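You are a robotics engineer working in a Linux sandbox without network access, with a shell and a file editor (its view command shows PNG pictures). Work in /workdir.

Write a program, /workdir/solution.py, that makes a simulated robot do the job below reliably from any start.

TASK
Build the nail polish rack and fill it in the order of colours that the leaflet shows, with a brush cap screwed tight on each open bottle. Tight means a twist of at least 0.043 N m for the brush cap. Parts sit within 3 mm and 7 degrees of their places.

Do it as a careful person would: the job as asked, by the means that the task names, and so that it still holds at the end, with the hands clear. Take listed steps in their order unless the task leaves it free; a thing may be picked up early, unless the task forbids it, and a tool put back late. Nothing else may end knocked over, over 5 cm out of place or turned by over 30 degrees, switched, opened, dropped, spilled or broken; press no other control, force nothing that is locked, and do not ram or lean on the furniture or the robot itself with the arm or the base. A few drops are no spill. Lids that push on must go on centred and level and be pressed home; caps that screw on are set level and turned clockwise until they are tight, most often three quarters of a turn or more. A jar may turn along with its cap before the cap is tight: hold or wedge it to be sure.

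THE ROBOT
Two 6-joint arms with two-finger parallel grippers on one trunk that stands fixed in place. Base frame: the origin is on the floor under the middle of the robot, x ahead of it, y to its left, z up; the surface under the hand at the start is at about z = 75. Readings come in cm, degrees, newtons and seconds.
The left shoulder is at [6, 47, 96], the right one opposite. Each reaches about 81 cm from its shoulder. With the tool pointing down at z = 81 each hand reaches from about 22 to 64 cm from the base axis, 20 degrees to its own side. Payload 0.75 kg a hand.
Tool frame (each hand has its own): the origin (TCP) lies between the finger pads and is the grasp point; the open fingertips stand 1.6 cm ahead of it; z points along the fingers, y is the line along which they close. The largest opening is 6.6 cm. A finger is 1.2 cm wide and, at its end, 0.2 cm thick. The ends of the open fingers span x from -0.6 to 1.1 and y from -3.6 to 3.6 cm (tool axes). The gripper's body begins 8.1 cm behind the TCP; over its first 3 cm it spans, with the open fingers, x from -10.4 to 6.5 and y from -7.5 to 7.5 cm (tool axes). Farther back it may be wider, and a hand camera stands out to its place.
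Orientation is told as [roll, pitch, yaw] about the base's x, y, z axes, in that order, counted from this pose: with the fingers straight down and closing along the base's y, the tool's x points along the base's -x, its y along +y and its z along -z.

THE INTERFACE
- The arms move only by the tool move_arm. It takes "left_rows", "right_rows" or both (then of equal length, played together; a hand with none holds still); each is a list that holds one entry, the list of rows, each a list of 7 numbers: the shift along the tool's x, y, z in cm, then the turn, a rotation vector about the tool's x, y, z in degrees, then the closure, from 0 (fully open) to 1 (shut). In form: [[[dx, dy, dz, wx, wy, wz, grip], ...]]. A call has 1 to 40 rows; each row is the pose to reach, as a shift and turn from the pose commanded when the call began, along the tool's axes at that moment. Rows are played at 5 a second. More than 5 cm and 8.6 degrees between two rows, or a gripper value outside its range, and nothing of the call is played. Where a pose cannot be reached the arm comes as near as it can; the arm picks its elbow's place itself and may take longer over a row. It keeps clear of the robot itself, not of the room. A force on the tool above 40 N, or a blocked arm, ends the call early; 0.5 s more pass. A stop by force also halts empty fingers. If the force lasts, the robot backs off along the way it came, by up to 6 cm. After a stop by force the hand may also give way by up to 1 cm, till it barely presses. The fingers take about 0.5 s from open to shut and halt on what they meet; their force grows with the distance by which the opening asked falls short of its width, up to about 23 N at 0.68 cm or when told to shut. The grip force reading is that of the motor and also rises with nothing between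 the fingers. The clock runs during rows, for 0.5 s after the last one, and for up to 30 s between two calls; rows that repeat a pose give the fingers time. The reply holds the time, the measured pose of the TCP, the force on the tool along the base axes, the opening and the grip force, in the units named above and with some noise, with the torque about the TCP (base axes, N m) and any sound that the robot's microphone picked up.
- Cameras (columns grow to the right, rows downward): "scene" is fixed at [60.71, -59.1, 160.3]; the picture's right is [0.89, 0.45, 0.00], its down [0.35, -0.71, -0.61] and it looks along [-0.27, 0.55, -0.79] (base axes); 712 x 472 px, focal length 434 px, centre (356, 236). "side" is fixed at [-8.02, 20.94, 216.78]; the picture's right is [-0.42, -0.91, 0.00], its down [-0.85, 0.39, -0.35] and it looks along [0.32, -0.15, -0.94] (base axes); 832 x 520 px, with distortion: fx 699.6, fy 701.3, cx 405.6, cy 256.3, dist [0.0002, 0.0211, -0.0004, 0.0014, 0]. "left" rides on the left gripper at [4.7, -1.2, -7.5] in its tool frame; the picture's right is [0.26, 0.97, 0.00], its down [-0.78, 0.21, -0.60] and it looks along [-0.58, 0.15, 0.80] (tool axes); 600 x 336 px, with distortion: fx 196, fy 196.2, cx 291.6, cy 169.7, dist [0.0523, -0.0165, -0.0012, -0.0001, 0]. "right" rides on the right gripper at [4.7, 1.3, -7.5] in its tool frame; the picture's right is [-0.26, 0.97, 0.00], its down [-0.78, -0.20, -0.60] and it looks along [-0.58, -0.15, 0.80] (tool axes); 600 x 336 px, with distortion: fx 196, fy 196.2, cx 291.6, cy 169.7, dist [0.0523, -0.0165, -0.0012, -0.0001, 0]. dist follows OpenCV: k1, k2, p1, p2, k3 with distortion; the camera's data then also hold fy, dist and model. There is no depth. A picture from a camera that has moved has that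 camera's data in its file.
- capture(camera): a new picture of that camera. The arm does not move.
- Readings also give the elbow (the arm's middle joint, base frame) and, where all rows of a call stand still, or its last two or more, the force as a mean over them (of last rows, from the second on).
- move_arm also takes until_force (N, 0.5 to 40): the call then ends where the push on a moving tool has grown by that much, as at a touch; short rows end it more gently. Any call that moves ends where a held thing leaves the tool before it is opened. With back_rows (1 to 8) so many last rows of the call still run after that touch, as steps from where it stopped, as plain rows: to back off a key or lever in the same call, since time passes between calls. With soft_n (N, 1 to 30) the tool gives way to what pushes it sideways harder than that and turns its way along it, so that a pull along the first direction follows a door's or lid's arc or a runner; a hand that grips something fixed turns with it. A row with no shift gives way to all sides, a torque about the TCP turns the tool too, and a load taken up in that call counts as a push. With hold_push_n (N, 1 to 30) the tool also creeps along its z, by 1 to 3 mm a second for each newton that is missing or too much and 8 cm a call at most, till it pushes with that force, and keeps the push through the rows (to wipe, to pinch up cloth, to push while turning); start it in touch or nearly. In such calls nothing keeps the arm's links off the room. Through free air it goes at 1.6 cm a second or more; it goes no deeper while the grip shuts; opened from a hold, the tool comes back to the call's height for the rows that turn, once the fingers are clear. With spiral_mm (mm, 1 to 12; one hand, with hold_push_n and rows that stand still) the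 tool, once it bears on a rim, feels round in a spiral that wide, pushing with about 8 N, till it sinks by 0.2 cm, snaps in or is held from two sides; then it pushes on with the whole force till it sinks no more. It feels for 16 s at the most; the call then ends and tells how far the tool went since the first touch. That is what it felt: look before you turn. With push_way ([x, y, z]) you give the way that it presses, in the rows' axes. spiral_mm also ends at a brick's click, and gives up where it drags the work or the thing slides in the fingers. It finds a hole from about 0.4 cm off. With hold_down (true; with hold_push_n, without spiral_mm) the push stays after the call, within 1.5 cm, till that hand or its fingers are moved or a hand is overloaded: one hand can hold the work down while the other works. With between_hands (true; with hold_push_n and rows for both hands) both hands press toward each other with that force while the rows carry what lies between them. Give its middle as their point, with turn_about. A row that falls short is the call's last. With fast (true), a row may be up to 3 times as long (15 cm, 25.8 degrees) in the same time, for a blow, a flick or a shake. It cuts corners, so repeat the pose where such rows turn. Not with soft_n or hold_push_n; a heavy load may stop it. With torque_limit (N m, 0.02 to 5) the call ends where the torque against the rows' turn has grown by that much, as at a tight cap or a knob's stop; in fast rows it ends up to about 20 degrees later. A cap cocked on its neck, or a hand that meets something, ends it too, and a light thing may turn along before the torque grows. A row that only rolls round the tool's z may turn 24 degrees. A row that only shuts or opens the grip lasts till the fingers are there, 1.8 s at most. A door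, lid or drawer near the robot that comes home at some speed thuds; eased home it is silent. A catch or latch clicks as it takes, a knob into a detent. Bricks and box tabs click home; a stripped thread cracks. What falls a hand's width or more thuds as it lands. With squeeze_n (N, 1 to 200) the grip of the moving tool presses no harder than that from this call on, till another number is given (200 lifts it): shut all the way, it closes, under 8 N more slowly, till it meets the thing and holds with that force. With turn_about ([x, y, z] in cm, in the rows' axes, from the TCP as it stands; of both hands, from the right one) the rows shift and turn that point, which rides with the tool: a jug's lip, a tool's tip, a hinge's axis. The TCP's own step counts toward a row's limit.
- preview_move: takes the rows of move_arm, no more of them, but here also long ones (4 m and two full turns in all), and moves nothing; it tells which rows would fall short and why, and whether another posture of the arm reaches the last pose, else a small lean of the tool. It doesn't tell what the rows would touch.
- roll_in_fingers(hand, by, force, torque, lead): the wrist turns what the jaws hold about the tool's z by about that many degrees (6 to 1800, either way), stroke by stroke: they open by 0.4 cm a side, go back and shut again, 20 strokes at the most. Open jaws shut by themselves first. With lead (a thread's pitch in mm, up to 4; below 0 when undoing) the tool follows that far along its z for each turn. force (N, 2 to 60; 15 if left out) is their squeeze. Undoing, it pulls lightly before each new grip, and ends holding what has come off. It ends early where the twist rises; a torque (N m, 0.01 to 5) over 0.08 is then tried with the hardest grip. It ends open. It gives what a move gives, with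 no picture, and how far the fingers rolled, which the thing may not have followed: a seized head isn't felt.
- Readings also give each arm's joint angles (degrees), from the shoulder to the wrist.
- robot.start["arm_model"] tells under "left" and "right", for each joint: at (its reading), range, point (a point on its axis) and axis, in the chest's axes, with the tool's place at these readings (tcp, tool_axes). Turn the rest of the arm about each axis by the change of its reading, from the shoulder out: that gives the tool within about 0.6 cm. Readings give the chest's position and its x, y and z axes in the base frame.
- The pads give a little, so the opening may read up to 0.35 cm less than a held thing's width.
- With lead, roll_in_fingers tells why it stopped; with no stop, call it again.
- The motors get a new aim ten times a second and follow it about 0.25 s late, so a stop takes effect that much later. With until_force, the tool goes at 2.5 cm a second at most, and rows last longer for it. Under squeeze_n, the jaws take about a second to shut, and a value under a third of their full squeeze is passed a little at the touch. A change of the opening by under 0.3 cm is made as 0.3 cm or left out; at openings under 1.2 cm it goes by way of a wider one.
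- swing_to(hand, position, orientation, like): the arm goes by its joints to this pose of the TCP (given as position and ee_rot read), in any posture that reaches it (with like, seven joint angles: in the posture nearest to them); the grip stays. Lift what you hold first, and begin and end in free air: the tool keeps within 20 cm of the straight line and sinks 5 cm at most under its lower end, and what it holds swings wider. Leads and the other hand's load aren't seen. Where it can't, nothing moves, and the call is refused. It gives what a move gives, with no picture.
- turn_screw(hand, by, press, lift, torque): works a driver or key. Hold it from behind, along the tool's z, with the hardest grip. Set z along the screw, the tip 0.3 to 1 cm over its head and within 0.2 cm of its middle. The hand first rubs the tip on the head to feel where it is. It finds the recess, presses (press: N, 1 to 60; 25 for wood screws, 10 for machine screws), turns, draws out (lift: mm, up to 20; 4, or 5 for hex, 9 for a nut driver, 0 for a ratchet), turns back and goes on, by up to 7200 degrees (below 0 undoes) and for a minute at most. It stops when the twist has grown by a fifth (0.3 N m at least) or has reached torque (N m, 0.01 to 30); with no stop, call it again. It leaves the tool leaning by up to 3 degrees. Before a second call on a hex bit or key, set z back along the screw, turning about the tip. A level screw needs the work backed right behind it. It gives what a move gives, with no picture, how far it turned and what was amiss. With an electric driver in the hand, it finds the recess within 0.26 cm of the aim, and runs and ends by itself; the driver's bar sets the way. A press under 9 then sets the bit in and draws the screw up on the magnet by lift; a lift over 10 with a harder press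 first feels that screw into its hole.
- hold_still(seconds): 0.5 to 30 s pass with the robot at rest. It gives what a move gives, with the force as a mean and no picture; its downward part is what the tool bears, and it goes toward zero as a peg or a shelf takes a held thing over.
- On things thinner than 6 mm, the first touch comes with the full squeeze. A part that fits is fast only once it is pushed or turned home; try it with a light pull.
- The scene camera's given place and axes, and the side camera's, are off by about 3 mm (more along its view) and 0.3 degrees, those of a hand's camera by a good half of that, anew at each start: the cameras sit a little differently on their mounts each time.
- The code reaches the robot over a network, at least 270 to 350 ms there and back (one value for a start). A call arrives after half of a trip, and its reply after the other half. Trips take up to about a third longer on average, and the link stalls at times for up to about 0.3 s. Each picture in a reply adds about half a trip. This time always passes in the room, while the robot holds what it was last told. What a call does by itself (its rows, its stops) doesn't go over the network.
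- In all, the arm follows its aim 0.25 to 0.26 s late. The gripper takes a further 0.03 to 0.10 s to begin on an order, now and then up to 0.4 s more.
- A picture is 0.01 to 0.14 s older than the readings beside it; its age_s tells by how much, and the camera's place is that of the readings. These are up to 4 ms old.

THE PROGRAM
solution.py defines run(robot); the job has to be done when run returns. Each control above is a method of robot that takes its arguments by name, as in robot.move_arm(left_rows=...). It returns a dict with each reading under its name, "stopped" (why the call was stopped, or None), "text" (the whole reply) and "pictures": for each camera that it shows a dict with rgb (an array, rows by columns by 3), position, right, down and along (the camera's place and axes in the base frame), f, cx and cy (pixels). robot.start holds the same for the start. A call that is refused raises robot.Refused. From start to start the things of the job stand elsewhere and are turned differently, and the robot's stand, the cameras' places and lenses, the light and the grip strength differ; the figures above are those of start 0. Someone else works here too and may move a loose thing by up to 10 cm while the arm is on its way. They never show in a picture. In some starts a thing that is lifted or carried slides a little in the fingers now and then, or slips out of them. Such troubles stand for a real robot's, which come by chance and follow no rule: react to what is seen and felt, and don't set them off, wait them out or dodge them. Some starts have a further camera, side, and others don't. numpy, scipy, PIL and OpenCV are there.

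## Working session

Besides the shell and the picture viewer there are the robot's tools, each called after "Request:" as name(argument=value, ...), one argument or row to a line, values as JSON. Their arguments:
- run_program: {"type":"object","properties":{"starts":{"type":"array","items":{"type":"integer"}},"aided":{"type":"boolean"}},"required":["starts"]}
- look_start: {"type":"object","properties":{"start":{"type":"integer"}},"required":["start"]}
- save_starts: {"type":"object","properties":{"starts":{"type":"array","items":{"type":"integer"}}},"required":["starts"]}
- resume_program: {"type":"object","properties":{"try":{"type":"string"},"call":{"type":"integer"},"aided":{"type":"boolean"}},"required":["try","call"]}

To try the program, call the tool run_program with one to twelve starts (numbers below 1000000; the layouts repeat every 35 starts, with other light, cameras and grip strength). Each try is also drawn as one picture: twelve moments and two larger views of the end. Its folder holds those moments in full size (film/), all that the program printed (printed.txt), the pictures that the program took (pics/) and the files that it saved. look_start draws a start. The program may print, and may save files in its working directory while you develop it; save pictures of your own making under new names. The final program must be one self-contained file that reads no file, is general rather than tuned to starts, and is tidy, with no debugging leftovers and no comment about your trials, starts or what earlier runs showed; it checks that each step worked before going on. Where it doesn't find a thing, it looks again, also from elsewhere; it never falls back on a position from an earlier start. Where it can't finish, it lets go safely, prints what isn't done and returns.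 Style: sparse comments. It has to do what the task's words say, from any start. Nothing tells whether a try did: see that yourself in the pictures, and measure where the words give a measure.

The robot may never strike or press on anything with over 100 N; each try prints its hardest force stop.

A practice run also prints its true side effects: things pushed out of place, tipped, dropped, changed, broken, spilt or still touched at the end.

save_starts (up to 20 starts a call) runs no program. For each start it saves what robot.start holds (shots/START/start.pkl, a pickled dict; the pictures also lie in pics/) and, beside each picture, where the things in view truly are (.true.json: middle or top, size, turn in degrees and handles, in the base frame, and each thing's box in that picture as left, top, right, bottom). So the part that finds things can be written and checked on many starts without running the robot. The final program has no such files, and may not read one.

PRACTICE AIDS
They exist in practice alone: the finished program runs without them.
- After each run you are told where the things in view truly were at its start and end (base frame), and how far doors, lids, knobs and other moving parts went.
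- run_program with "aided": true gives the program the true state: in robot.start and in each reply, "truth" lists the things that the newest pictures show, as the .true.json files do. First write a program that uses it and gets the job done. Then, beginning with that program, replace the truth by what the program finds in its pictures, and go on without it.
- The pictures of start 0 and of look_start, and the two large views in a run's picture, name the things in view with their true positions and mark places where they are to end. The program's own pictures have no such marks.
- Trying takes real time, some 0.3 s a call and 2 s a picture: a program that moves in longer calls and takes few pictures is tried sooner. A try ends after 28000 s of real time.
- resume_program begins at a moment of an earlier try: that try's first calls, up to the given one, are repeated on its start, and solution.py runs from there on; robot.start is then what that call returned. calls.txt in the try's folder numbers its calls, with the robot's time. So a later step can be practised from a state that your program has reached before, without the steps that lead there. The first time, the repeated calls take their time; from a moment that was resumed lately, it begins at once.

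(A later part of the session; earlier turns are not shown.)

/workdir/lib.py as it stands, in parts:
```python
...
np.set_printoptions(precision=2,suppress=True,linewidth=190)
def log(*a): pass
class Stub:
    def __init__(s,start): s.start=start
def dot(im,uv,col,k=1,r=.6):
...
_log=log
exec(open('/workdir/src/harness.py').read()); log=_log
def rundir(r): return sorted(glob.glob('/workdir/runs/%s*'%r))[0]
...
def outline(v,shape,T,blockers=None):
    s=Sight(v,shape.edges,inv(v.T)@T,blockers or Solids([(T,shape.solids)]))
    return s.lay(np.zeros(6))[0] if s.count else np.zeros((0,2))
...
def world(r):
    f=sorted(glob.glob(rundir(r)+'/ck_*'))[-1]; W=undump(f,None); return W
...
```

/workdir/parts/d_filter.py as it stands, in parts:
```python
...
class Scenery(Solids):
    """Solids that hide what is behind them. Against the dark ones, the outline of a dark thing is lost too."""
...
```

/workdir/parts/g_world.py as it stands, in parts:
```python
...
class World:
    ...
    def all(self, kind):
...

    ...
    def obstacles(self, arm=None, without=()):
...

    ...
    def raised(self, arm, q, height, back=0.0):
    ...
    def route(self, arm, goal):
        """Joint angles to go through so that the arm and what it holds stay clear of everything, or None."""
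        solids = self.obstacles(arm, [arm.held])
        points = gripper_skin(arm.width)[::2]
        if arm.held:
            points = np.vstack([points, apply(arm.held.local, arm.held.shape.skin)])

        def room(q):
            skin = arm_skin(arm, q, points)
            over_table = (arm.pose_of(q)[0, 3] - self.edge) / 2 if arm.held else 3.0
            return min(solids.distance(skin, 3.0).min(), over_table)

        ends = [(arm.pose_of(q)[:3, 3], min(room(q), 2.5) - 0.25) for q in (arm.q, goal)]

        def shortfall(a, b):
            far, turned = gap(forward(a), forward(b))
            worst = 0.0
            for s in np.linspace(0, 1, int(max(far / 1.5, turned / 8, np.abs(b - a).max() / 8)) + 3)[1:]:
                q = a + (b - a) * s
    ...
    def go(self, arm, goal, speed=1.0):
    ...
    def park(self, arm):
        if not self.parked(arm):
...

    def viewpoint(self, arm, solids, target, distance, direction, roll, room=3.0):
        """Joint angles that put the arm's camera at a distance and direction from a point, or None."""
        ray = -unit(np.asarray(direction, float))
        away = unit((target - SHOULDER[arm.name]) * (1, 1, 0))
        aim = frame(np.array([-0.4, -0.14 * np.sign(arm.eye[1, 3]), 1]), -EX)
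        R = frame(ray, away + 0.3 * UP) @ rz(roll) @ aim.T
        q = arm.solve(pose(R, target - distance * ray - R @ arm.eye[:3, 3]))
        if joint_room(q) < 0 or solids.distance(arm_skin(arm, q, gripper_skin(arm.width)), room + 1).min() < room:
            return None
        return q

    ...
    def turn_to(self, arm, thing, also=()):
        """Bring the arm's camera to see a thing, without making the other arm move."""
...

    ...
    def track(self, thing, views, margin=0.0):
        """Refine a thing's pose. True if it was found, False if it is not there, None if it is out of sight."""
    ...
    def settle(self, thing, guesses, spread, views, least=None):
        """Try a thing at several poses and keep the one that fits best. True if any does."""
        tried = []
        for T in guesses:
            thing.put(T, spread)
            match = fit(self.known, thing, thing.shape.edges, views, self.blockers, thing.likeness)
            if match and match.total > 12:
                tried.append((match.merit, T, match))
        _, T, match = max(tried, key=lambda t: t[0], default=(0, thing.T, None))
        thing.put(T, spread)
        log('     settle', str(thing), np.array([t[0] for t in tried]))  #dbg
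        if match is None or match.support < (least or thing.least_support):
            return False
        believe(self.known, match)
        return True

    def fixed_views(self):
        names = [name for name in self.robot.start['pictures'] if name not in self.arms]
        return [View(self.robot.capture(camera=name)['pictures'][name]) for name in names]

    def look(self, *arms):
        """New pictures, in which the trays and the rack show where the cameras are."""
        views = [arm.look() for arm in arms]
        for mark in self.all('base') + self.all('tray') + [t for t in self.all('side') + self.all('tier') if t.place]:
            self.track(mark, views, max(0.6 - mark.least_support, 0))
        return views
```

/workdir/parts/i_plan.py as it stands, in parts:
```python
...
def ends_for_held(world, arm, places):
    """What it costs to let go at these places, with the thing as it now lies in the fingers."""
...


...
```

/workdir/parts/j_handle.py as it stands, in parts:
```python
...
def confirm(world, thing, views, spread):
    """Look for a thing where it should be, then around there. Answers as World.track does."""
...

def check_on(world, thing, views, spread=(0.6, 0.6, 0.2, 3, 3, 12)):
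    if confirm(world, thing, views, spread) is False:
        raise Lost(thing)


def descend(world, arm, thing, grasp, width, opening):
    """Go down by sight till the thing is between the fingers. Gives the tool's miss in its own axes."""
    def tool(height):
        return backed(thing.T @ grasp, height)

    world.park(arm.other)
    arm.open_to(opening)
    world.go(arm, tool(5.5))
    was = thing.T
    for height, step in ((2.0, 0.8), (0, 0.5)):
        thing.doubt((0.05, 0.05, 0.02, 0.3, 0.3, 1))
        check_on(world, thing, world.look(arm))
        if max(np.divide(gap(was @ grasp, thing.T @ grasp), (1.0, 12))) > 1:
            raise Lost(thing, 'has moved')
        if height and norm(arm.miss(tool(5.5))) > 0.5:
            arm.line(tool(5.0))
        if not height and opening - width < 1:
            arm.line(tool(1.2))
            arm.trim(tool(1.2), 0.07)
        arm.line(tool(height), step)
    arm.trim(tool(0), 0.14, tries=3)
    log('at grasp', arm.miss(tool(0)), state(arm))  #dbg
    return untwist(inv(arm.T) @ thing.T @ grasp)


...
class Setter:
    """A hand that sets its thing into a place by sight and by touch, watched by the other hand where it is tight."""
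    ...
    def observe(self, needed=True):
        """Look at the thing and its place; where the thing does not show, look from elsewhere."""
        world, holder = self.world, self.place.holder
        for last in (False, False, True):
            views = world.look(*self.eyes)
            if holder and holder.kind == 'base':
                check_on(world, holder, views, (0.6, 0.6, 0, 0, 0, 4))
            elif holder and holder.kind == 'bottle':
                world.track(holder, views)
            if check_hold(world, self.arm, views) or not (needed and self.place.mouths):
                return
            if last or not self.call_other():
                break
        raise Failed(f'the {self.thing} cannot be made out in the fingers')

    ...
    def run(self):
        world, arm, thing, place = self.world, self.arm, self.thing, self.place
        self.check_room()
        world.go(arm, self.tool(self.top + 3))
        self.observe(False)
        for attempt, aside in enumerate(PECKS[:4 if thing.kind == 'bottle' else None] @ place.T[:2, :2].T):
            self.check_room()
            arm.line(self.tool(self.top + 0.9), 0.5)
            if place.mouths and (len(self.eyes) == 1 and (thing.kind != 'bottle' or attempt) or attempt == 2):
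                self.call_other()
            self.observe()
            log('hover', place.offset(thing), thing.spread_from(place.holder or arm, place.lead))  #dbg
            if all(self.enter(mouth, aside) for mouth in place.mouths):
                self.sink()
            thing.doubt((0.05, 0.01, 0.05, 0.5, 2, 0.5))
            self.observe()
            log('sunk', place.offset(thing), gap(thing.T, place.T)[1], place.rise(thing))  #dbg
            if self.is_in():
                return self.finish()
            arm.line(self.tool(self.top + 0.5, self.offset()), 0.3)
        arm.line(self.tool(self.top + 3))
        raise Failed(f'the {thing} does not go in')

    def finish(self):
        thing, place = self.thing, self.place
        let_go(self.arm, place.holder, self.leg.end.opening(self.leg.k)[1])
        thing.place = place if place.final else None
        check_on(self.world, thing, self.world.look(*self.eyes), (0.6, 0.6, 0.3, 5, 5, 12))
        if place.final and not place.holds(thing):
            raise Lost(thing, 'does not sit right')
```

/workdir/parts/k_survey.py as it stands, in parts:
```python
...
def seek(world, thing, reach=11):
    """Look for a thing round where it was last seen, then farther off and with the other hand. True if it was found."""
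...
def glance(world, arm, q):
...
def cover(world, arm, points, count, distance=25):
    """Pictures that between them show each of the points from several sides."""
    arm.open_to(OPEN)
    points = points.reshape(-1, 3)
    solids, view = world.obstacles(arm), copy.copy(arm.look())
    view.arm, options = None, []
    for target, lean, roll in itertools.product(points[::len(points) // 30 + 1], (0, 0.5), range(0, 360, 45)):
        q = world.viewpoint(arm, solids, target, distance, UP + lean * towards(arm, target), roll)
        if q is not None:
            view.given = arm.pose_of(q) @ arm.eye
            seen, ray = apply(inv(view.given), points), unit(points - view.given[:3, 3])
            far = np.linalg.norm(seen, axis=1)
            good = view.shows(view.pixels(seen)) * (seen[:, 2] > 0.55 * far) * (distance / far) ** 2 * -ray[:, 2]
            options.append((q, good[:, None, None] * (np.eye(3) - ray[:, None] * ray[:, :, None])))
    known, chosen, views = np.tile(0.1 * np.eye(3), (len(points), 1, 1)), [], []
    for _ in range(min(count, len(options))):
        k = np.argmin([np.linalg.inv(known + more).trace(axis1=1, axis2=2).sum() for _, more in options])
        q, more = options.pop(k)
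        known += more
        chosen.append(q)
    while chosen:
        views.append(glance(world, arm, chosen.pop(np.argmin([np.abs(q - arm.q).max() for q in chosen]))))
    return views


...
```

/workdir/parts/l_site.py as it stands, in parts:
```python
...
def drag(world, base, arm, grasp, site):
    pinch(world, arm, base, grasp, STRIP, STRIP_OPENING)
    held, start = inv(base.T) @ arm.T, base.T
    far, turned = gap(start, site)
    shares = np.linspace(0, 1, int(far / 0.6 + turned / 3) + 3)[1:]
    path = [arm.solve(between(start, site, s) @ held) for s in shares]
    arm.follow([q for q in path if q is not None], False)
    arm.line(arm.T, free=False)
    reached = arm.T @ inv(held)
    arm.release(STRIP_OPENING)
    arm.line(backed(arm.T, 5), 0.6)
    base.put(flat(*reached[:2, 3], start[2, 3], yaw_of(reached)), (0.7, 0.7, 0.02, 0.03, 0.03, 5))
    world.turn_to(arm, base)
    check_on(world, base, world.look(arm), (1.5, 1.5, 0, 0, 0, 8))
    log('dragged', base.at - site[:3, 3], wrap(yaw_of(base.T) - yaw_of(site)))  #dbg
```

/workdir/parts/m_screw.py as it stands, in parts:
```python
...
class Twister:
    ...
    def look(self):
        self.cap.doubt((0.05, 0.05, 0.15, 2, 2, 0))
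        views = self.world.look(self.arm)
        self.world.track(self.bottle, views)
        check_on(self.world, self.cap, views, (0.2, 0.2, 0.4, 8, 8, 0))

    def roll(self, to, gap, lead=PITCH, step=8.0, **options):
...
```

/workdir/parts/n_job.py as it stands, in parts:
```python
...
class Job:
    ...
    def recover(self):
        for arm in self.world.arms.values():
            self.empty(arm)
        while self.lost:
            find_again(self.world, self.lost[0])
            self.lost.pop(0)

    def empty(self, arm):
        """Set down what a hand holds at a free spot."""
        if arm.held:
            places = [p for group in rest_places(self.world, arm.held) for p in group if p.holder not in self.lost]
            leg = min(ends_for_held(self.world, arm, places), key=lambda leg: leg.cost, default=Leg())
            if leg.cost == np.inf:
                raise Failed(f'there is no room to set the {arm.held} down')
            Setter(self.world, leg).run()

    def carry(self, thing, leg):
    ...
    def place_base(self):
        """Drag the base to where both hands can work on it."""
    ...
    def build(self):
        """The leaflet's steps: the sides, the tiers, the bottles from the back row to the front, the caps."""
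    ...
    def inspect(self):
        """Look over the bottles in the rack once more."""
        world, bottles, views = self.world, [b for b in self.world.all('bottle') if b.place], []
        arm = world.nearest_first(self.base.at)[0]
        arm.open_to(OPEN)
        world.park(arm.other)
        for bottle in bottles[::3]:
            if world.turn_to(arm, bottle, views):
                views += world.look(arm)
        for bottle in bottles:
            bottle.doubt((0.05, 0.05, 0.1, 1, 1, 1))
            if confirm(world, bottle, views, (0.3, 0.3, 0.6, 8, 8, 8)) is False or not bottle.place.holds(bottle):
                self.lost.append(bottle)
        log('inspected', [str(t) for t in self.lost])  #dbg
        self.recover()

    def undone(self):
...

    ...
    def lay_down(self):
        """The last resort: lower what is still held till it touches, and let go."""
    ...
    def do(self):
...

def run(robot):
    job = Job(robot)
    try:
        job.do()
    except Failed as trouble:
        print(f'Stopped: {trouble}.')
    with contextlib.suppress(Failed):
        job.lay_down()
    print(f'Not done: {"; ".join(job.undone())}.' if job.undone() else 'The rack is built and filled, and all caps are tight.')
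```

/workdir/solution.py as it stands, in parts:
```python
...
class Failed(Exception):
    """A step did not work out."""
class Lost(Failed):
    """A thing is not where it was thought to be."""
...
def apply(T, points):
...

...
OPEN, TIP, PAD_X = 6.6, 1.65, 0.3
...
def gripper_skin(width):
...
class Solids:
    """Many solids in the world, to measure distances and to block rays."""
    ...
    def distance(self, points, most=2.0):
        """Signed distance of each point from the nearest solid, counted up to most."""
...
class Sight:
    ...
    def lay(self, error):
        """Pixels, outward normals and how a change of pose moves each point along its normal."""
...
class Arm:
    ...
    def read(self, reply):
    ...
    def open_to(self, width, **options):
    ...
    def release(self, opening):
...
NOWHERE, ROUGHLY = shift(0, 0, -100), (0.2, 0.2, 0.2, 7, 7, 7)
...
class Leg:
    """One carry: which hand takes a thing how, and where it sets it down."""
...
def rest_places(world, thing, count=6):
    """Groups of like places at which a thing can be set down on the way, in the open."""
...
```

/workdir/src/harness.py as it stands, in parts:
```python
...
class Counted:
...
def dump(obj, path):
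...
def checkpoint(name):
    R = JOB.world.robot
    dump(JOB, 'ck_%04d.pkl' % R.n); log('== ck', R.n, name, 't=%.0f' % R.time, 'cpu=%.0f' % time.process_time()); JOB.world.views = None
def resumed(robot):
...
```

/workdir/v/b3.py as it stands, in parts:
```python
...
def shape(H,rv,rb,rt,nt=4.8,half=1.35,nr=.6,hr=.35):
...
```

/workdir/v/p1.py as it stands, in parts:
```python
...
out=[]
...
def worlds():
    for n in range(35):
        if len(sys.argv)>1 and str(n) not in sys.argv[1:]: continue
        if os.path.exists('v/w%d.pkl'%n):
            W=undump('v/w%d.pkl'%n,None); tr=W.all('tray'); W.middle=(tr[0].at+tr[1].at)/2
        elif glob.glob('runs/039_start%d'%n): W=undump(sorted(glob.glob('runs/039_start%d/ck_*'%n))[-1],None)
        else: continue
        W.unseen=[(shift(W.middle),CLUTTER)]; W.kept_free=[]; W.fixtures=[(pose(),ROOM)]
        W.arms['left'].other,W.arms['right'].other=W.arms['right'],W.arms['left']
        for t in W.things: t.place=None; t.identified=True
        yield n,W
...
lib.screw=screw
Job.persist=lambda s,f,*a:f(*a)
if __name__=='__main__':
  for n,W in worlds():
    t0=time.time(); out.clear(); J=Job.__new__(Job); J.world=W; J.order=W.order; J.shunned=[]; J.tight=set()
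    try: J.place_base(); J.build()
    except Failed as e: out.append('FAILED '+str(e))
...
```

```bash
cd /workdir && cat > sub.py <<'EOF'
def sub(p,*pairs):
    p='/workdir/'+(p if '/' in p else 'parts/'+p); s=open(p).read()
    for a,b in pairs:
        assert s.count(a)==1,(p,a,s.count(a))
        s=s.replace(a,b)
    open(p,'w').write(s)
EOF
python3 - <<'EOF'
from sub import sub
sub('g_world.py',
('''    def look(self, *arms):
        """New pictures, in which the trays and the rack show where the cameras are."""
        views = [arm.look() for arm in arms]
        for mark in self.all('base') + self.all('tray') + [t for t in self.all('side') + self.all('tier') if t.place]:
            self.track(mark, views, max(0.6 - mark.least_support, 0))
''','''    def look(self, *arms, but=None):
        """New pictures, in which the trays and the rack show where the cameras are."""
        views = [arm.look() for arm in arms]
        for mark in self.all('base') + self.all('tray') + [t for t in self.all('side') + self.all('tier') if t.place]:
            if mark is not but:
                self.track(mark, views, max(0.6 - mark.least_support, 0))
'''),
('''    def viewpoint(self''','''    def open_up(self, arm):
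        """Open the fingers wide, once they are clear of everything."""
        if arm.grip > 0:
            if self.obstacles(arm).distance(apply(arm.T, gripper_skin(OPEN))).min() < 1.5:
                self.go(arm, self.raised(arm, arm.q, 8))
            arm.open_to(OPEN)

    def viewpoint(self'''))
sub('j_handle.py',
('''def check_on(world, thing, views, spread=(0.6, 0.6, 0.2, 3, 3, 12)):
    if confirm(world, thing, views, spread) is False:
        raise Lost(thing)
''','''def check_on(world, thing, arms, spread=(0.6, 0.6, 0.2, 3, 3, 12)):
    """New pictures that have to show a thing, unless it is out of sight."""
    views = world.look(*arms, but=thing)
    if confirm(world, thing, views, spread) is False:
        raise Lost(thing)
    return views
'''),
("        check_on(world, thing, world.look(arm))\n","        check_on(world, thing, [arm])\n"),
('''            views = world.look(*self.eyes)
            if holder and holder.kind == 'base':
                check_on(world, holder, views, (0.6, 0.6, 0, 0, 0, 4))
            elif holder and holder.kind == 'bottle':
                world.track(holder, views)
''','''            if self.thing.kind == 'side' and holder.kind == 'base':
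                views = check_on(world, holder, self.eyes, (0.6, 0.6, 0, 0, 0, 4))
            else:
                views = world.look(*self.eyes)
            if holder and holder.kind == 'bottle':
                world.track(holder, views)
'''),
("        raise Failed(f'the {thing} does not go in')\n","        raise Lost(place.holder, f'does not take the {thing}') if place.final else Failed(f'the {thing} does not come to rest')\n"),
("check_on(self.world, thing, self.world.look(*self.eyes), (0.6","check_on(self.world, thing, self.eyes, (0.6"))
sub('l_site.py',("    check_on(world, base, world.look(arm), (1.5","    check_on(world, base, [arm], (1.5"),
("    world.turn_to(arm, base)\n","    world.open_up(arm)\n    world.turn_to(arm, base)\n"))
sub('m_screw.py',('''        views = self.world.look(self.arm)
        self.world.track(self.bottle, views)
        check_on(self.world, self.cap, views, (0.2, 0.2, 0.4, 8, 8, 0))
''','''        self.world.track(self.bottle, check_on(self.world, self.cap, [self.arm], (0.2, 0.2, 0.4, 8, 8, 0)))
'''))
sub('k_survey.py',
("        arm.open_to(OPEN)\n        world.park(arm.other)\n        for _ in range(2):","        world.open_up(arm)\n        world.park(arm.other)\n        for _ in range(2):"),
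("                views += world.look(arm)\n","                views += world.look(arm, but=thing)\n"),
('''            return True
    thing.place = None
    return seek(world, thing)
''','''            return
        if thing.kind != 'base' and any(other.holder is thing for other in world.things):
            return
    thing.place = None
    seek(world, thing)
'''),
("    arm.open_to(OPEN)\n    points = points.reshape","    world.open_up(arm)\n    points = points.reshape"),
('''        views.append(glance(world, arm, chosen.pop(np.argmin([np.abs(q - arm.q).max() for q in chosen]))))
''','''        with contextlib.suppress(Failed):
            views.append(glance(world, arm, chosen.pop(np.argmin([np.abs(q - arm.q).max() for q in chosen]))))
'''))
sub('n_job.py',
('''        for arm in self.world.arms.values():
            self.empty(arm)
        while''','''        for arm in self.world.arms.values():
            if arm.held:
                self.empty(arm)
            elif arm.grip == 1:
                arm.release(min(arm.width + 1, OPEN))
        while'''),
('''        if arm.held:
            places = [p for group in rest_places(self.world, arm.held) for p in group if p.holder not in self.lost]
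            leg = min(ends_for_held(self.world, arm, places), key=lambda leg: leg.cost, default=Leg())
            if leg.cost == np.inf:
                raise Failed(f'there is no room to set the {arm.held} down')
            Setter(self.world, leg).run()
''','''        places = [p for group in rest_places(self.world, arm.held) for p in group if p.holder not in self.lost]
        leg = min(ends_for_held(self.world, arm, places), key=lambda leg: leg.cost, default=Leg())
        if leg.cost == np.inf:
            raise Failed(f'there is no room to set the {arm.held} down')
        Setter(self.world, leg).run()
'''),
("        arm.open_to(OPEN)\n        world.park(arm.other)\n","        world.open_up(arm)\n        world.park(arm.other)\n"))
sub('v/p1.py',("for t in W.things: t.place=None; t.identified=True","for t in W.things: t.place=None; t.identified=True; t.least_support=.5"),
("J.tight=set()","J.lost=[]"),("J.place_base(); J.build()","J.build(); out.append(str(J.undone() or ''))"),
("Job.persist=lambda s,f,*a:f(*a)","Job.persist=lambda s,f,*a,**k:f(*a)"))
sub('./lib.py',("def log(*a): pass\n","def log(*a): pass\ndef snap(*a): pass\n"),
("blockers or Solids([(T,shape.solids)]))","blockers or Scenery([(T,shape.solids)],[(NOWHERE,shape.solids)]))"))
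s=open('src/dev.py').read()
s=s[:s.index('def run(robot)')]+'''def snap(W, t, match, found):
    if found and (match.support > t.least_support + 0.12 or t.kind in ('tray', 'base')): return
    if not found and t.kind in ('tray', 'base', 'side', 'tier') and match.total < 60 and not isinstance(t.holder, Arm): return
    os.makedirs('snap', exist_ok=True); ims = []
    for s, e in zip(match.sights, match.error.reshape(-1, 6)):
        a, b = s.lay(np.zeros(6))[0], s.lay(e)[0]; lo, hi = b.min(0) - 25, b.max(0) + 25; c = (lo + hi) / 2; k = 320 / max(hi - lo)
        M = np.array([[k, 0, 160 - k * c[0]], [0, k, 160 - k * c[1]]])
        im = cv2.warpAffine(np.uint8(255 * (s.view.rgb[..., ::-1] / 255.) ** .7), M, (320, 320), flags=cv2.INTER_CUBIC)
        for P, col in ((a, (255, 80, 0)), (b, (0, 255, 0) if found else (0, 0, 255))):
            for u in P @ M[:, :2].T + M[:, 2]: cv2.circle(im, (int(u[0] * 16), int(u[1] * 16)), 12, col, -1, cv2.LINE_AA, 4)
        cv2.putText(im, '%d %s n%d s%.2f x%.0f' % (W.robot.n, t, match.total, match.support, match.surprise), (3, 14), 0, .45, (0, 255, 255), 1); ims.append(im)
    cv2.imwrite('snap/%04d_%s_%d_%d.jpg' % (W.robot.n, t.kind, found, match.support * 100), np.hstack(ims[:3]))
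def run(robot):
    global JOB, survey
    JOB = job = resumed(robot) or Job(Counted(robot))
    if job.order: survey = lambda w: job.order
    try:
        job.do(); job.lay_down(); print('DONE', job.undone()); log('DONE', job.undone(), job.world.robot.time)
    except Exception as e:
        log(traceback.format_exc()); print('FAIL', e); checkpoint('failed')
'''
open('src/dev.py','w').write(s)
sub('src/harness.py',("    dump(JOB, 'ck_%04d.pkl' % R.n);","    for a in JOB.world.arms.values():\n        if a.view: a.view.cache = {}\n    for v in sum(getattr(JOB.world, 'views', None) or [], []): v.cache = {}\n    dump(JOB, 'ck_%04d.pkl' % R.n);"))
EOF
python3 -m pyflakes --version 2>/dev/null; python3 build.py src/harness.py src/dev.py && python3 -c "
import ast,builtins,sys
src=open('solution.py').read(); compile(src,'s','exec')
import symtable
t=symtable.symtable(src,'s','exec'); g={s.get_name() for s in t.get_symbols() if s.is_assigned() or s.is_imported() or s.is_namespace()}|set(dir(builtins))|{'__name__'}
def walk(t):
    for s in t.get_symbols():
        if s.is_global() and s.is_referenced() and s.get_name() not in g: print('undefined',s.get_name(),t.get_name())
    for c in t.get_children(): walk(c)
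walk(t)
"; (./py v/p1.py 4 8 13 > v/o1.txt 2>&1 &) ; ./py v/p1.py 26 14 19; sleep 15; cat v/o1.txt; du -sh runs/040_start19/*  | sort -h | tail -4
```

```text
14 43s site 381.7 4.6 (([35.28, 0.31]), -80.0, 'right', ['red bottle']) red~R:0.0 site 381.7 3.8 (([35.28, 0.31]), -80.0, 'right', []) site 0.7 0.7 None sideL:0.4 sideL:0.0 tierL:0.0 tierL:0.0 tierL:0.3 purR:0.1 pinR:0.4 broR:0.1 teaR:0.1 greR:0.1 bluR:0.1 red~R:1.3 redR:1.0 oraR:1.0 yelR:0.8 cap~R:0.7 capR:2.9 [20] cap~R:1.4 capR:2.9 [23] cap!R:3.7(12/11 r0.26/0.33) capR:3.0 [31] cap!R:3.8(12/12 r0.16/-0.05) capR:3.0 [36] 
19 22s site 124.9 3.2 (([34.96, 1.54]), 90.0, 'left', []) site 0.1 0.1 None sideL:0.1 sideL:0.0 tierL:0.1 tierL:0.0 tierL:0.0 broR:0.6 pinR:0.3 purR:0.2 teaR:0.1 bluR:0.3 greR:0.1 yelR:0.1 oraR:0.8 redR:0.8 capR:3.8(31/60 r0.13/0.60) [25] capR:4.7(32/60 r0.15/0.60) [29] cap~R:0.6 capR:2.8 [35] cap~R:1.1 capR:2.8 [39] 
26 10s site 146.7 11.2 (([ 37.95, -11.31]), 9.999999999999886, 'right', ['orange bottle', 'blue bottle']) ora~R:1.0 site 146.7 10.4 (([ 37.95, -11.31]), 9.999999999999886, 'right', ['blue bottle']) blu~R:0.8 site 146.7 9.6 (([ 37.95, -11.31]), 9.999999999999886, 'right', []) site 7.9 7.9 None side~L:0.3 sideR:0.0 sideL:0.7 tierL:0.9 tierL:1.5 tier!L:7.0(27/30 r-0.09/0.04) tierL:2.5 purR:0.1 pinR:0.5 broR:0.1 teaR:0.1 greR:0.1 bluR:0.1 redR:0.1 ora~R:0.0 oraR:1.9 yelR:0.8 capR:0.0 [32] capR:2.9 [7] capR:2.9 [27] capR:3.9(39/53 r0.24/0.60) [34] 
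4 29s site 4.6 4.0 (([35.11, -5.65]), 0.0, 'right', []) site 2.6 2.6 None sideR:1.6 sideL:0.0 tierL:0.3 tierL:0.1 tierL:0.1 broR:0.1 pinR:0.1 purR:0.1 teaR:0.1 bluR:0.1 greR:0.1 yel~R:3.7(14/15 r-0.13/0.37) yel~R:2.0 yelR:0.1 oraR:0.8 redR:0.8 capR:3.0 [31] capR:5.7(41/53 r-0.10/0.60) [30] cap~R:1.7 capR:2.9 [38] cap~R:2.9 capR:2.9 [45] 
8 33s site 5.5 4.2 (([30.4 , -7.25]), 9.999999999999943, 'right', []) site 2.8 2.8 None sideR:1.5 sideL:0.0 tierL:0.1 tierL:0.1 tierL:0.4 purR:0.1 pinR:0.1 broR:0.1 teaR:2.8 greR:0.1 bluR:0.1 redR:0.1 oraR:0.8 yelR:0.8 capR:4.7(53/38 r0.04/0.60) [35] capR:4.7(32/60 r0.18/0.60) [18] capR:4.8(30/60 r0.11/0.60) [31] cap~R:0.6 capR:2.9 [38] 
13 16s site 451.7 10.3 (([40.83, 5.36]), 90.0, 'left', []) site 7.1 4.1 (([40.83, 4.36]), 90.0, 'left', []) site 1.4 1.4 None sideL:0.1 sideL:0.0 tierL:0.1 tierL:0.0 tierL:0.2 broR:0.9 pinR:0.4 purR:0.1 teaR:2.7 bluR:1.7 gre~R:0.1 greR:3.1 yelR:2.4 oraR:1.4 redR:1.0 capR:2.9 [22] capR:4.5(31/60 r0.12/0.60) [38] cap~R:8.6(23/21 r-0.13/-0.12) capR:2.8 [33] cap!R:8.1(48/48 r-0.08/-0.02) capR:3.0 [26] 
9.8M	runs/040_start19/ck_0534.pkl
11M	runs/040_start19/ck_0090.pkl
60M	runs/040_start19/pics
157M	runs/040_start19/ck_0072.pkl
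```

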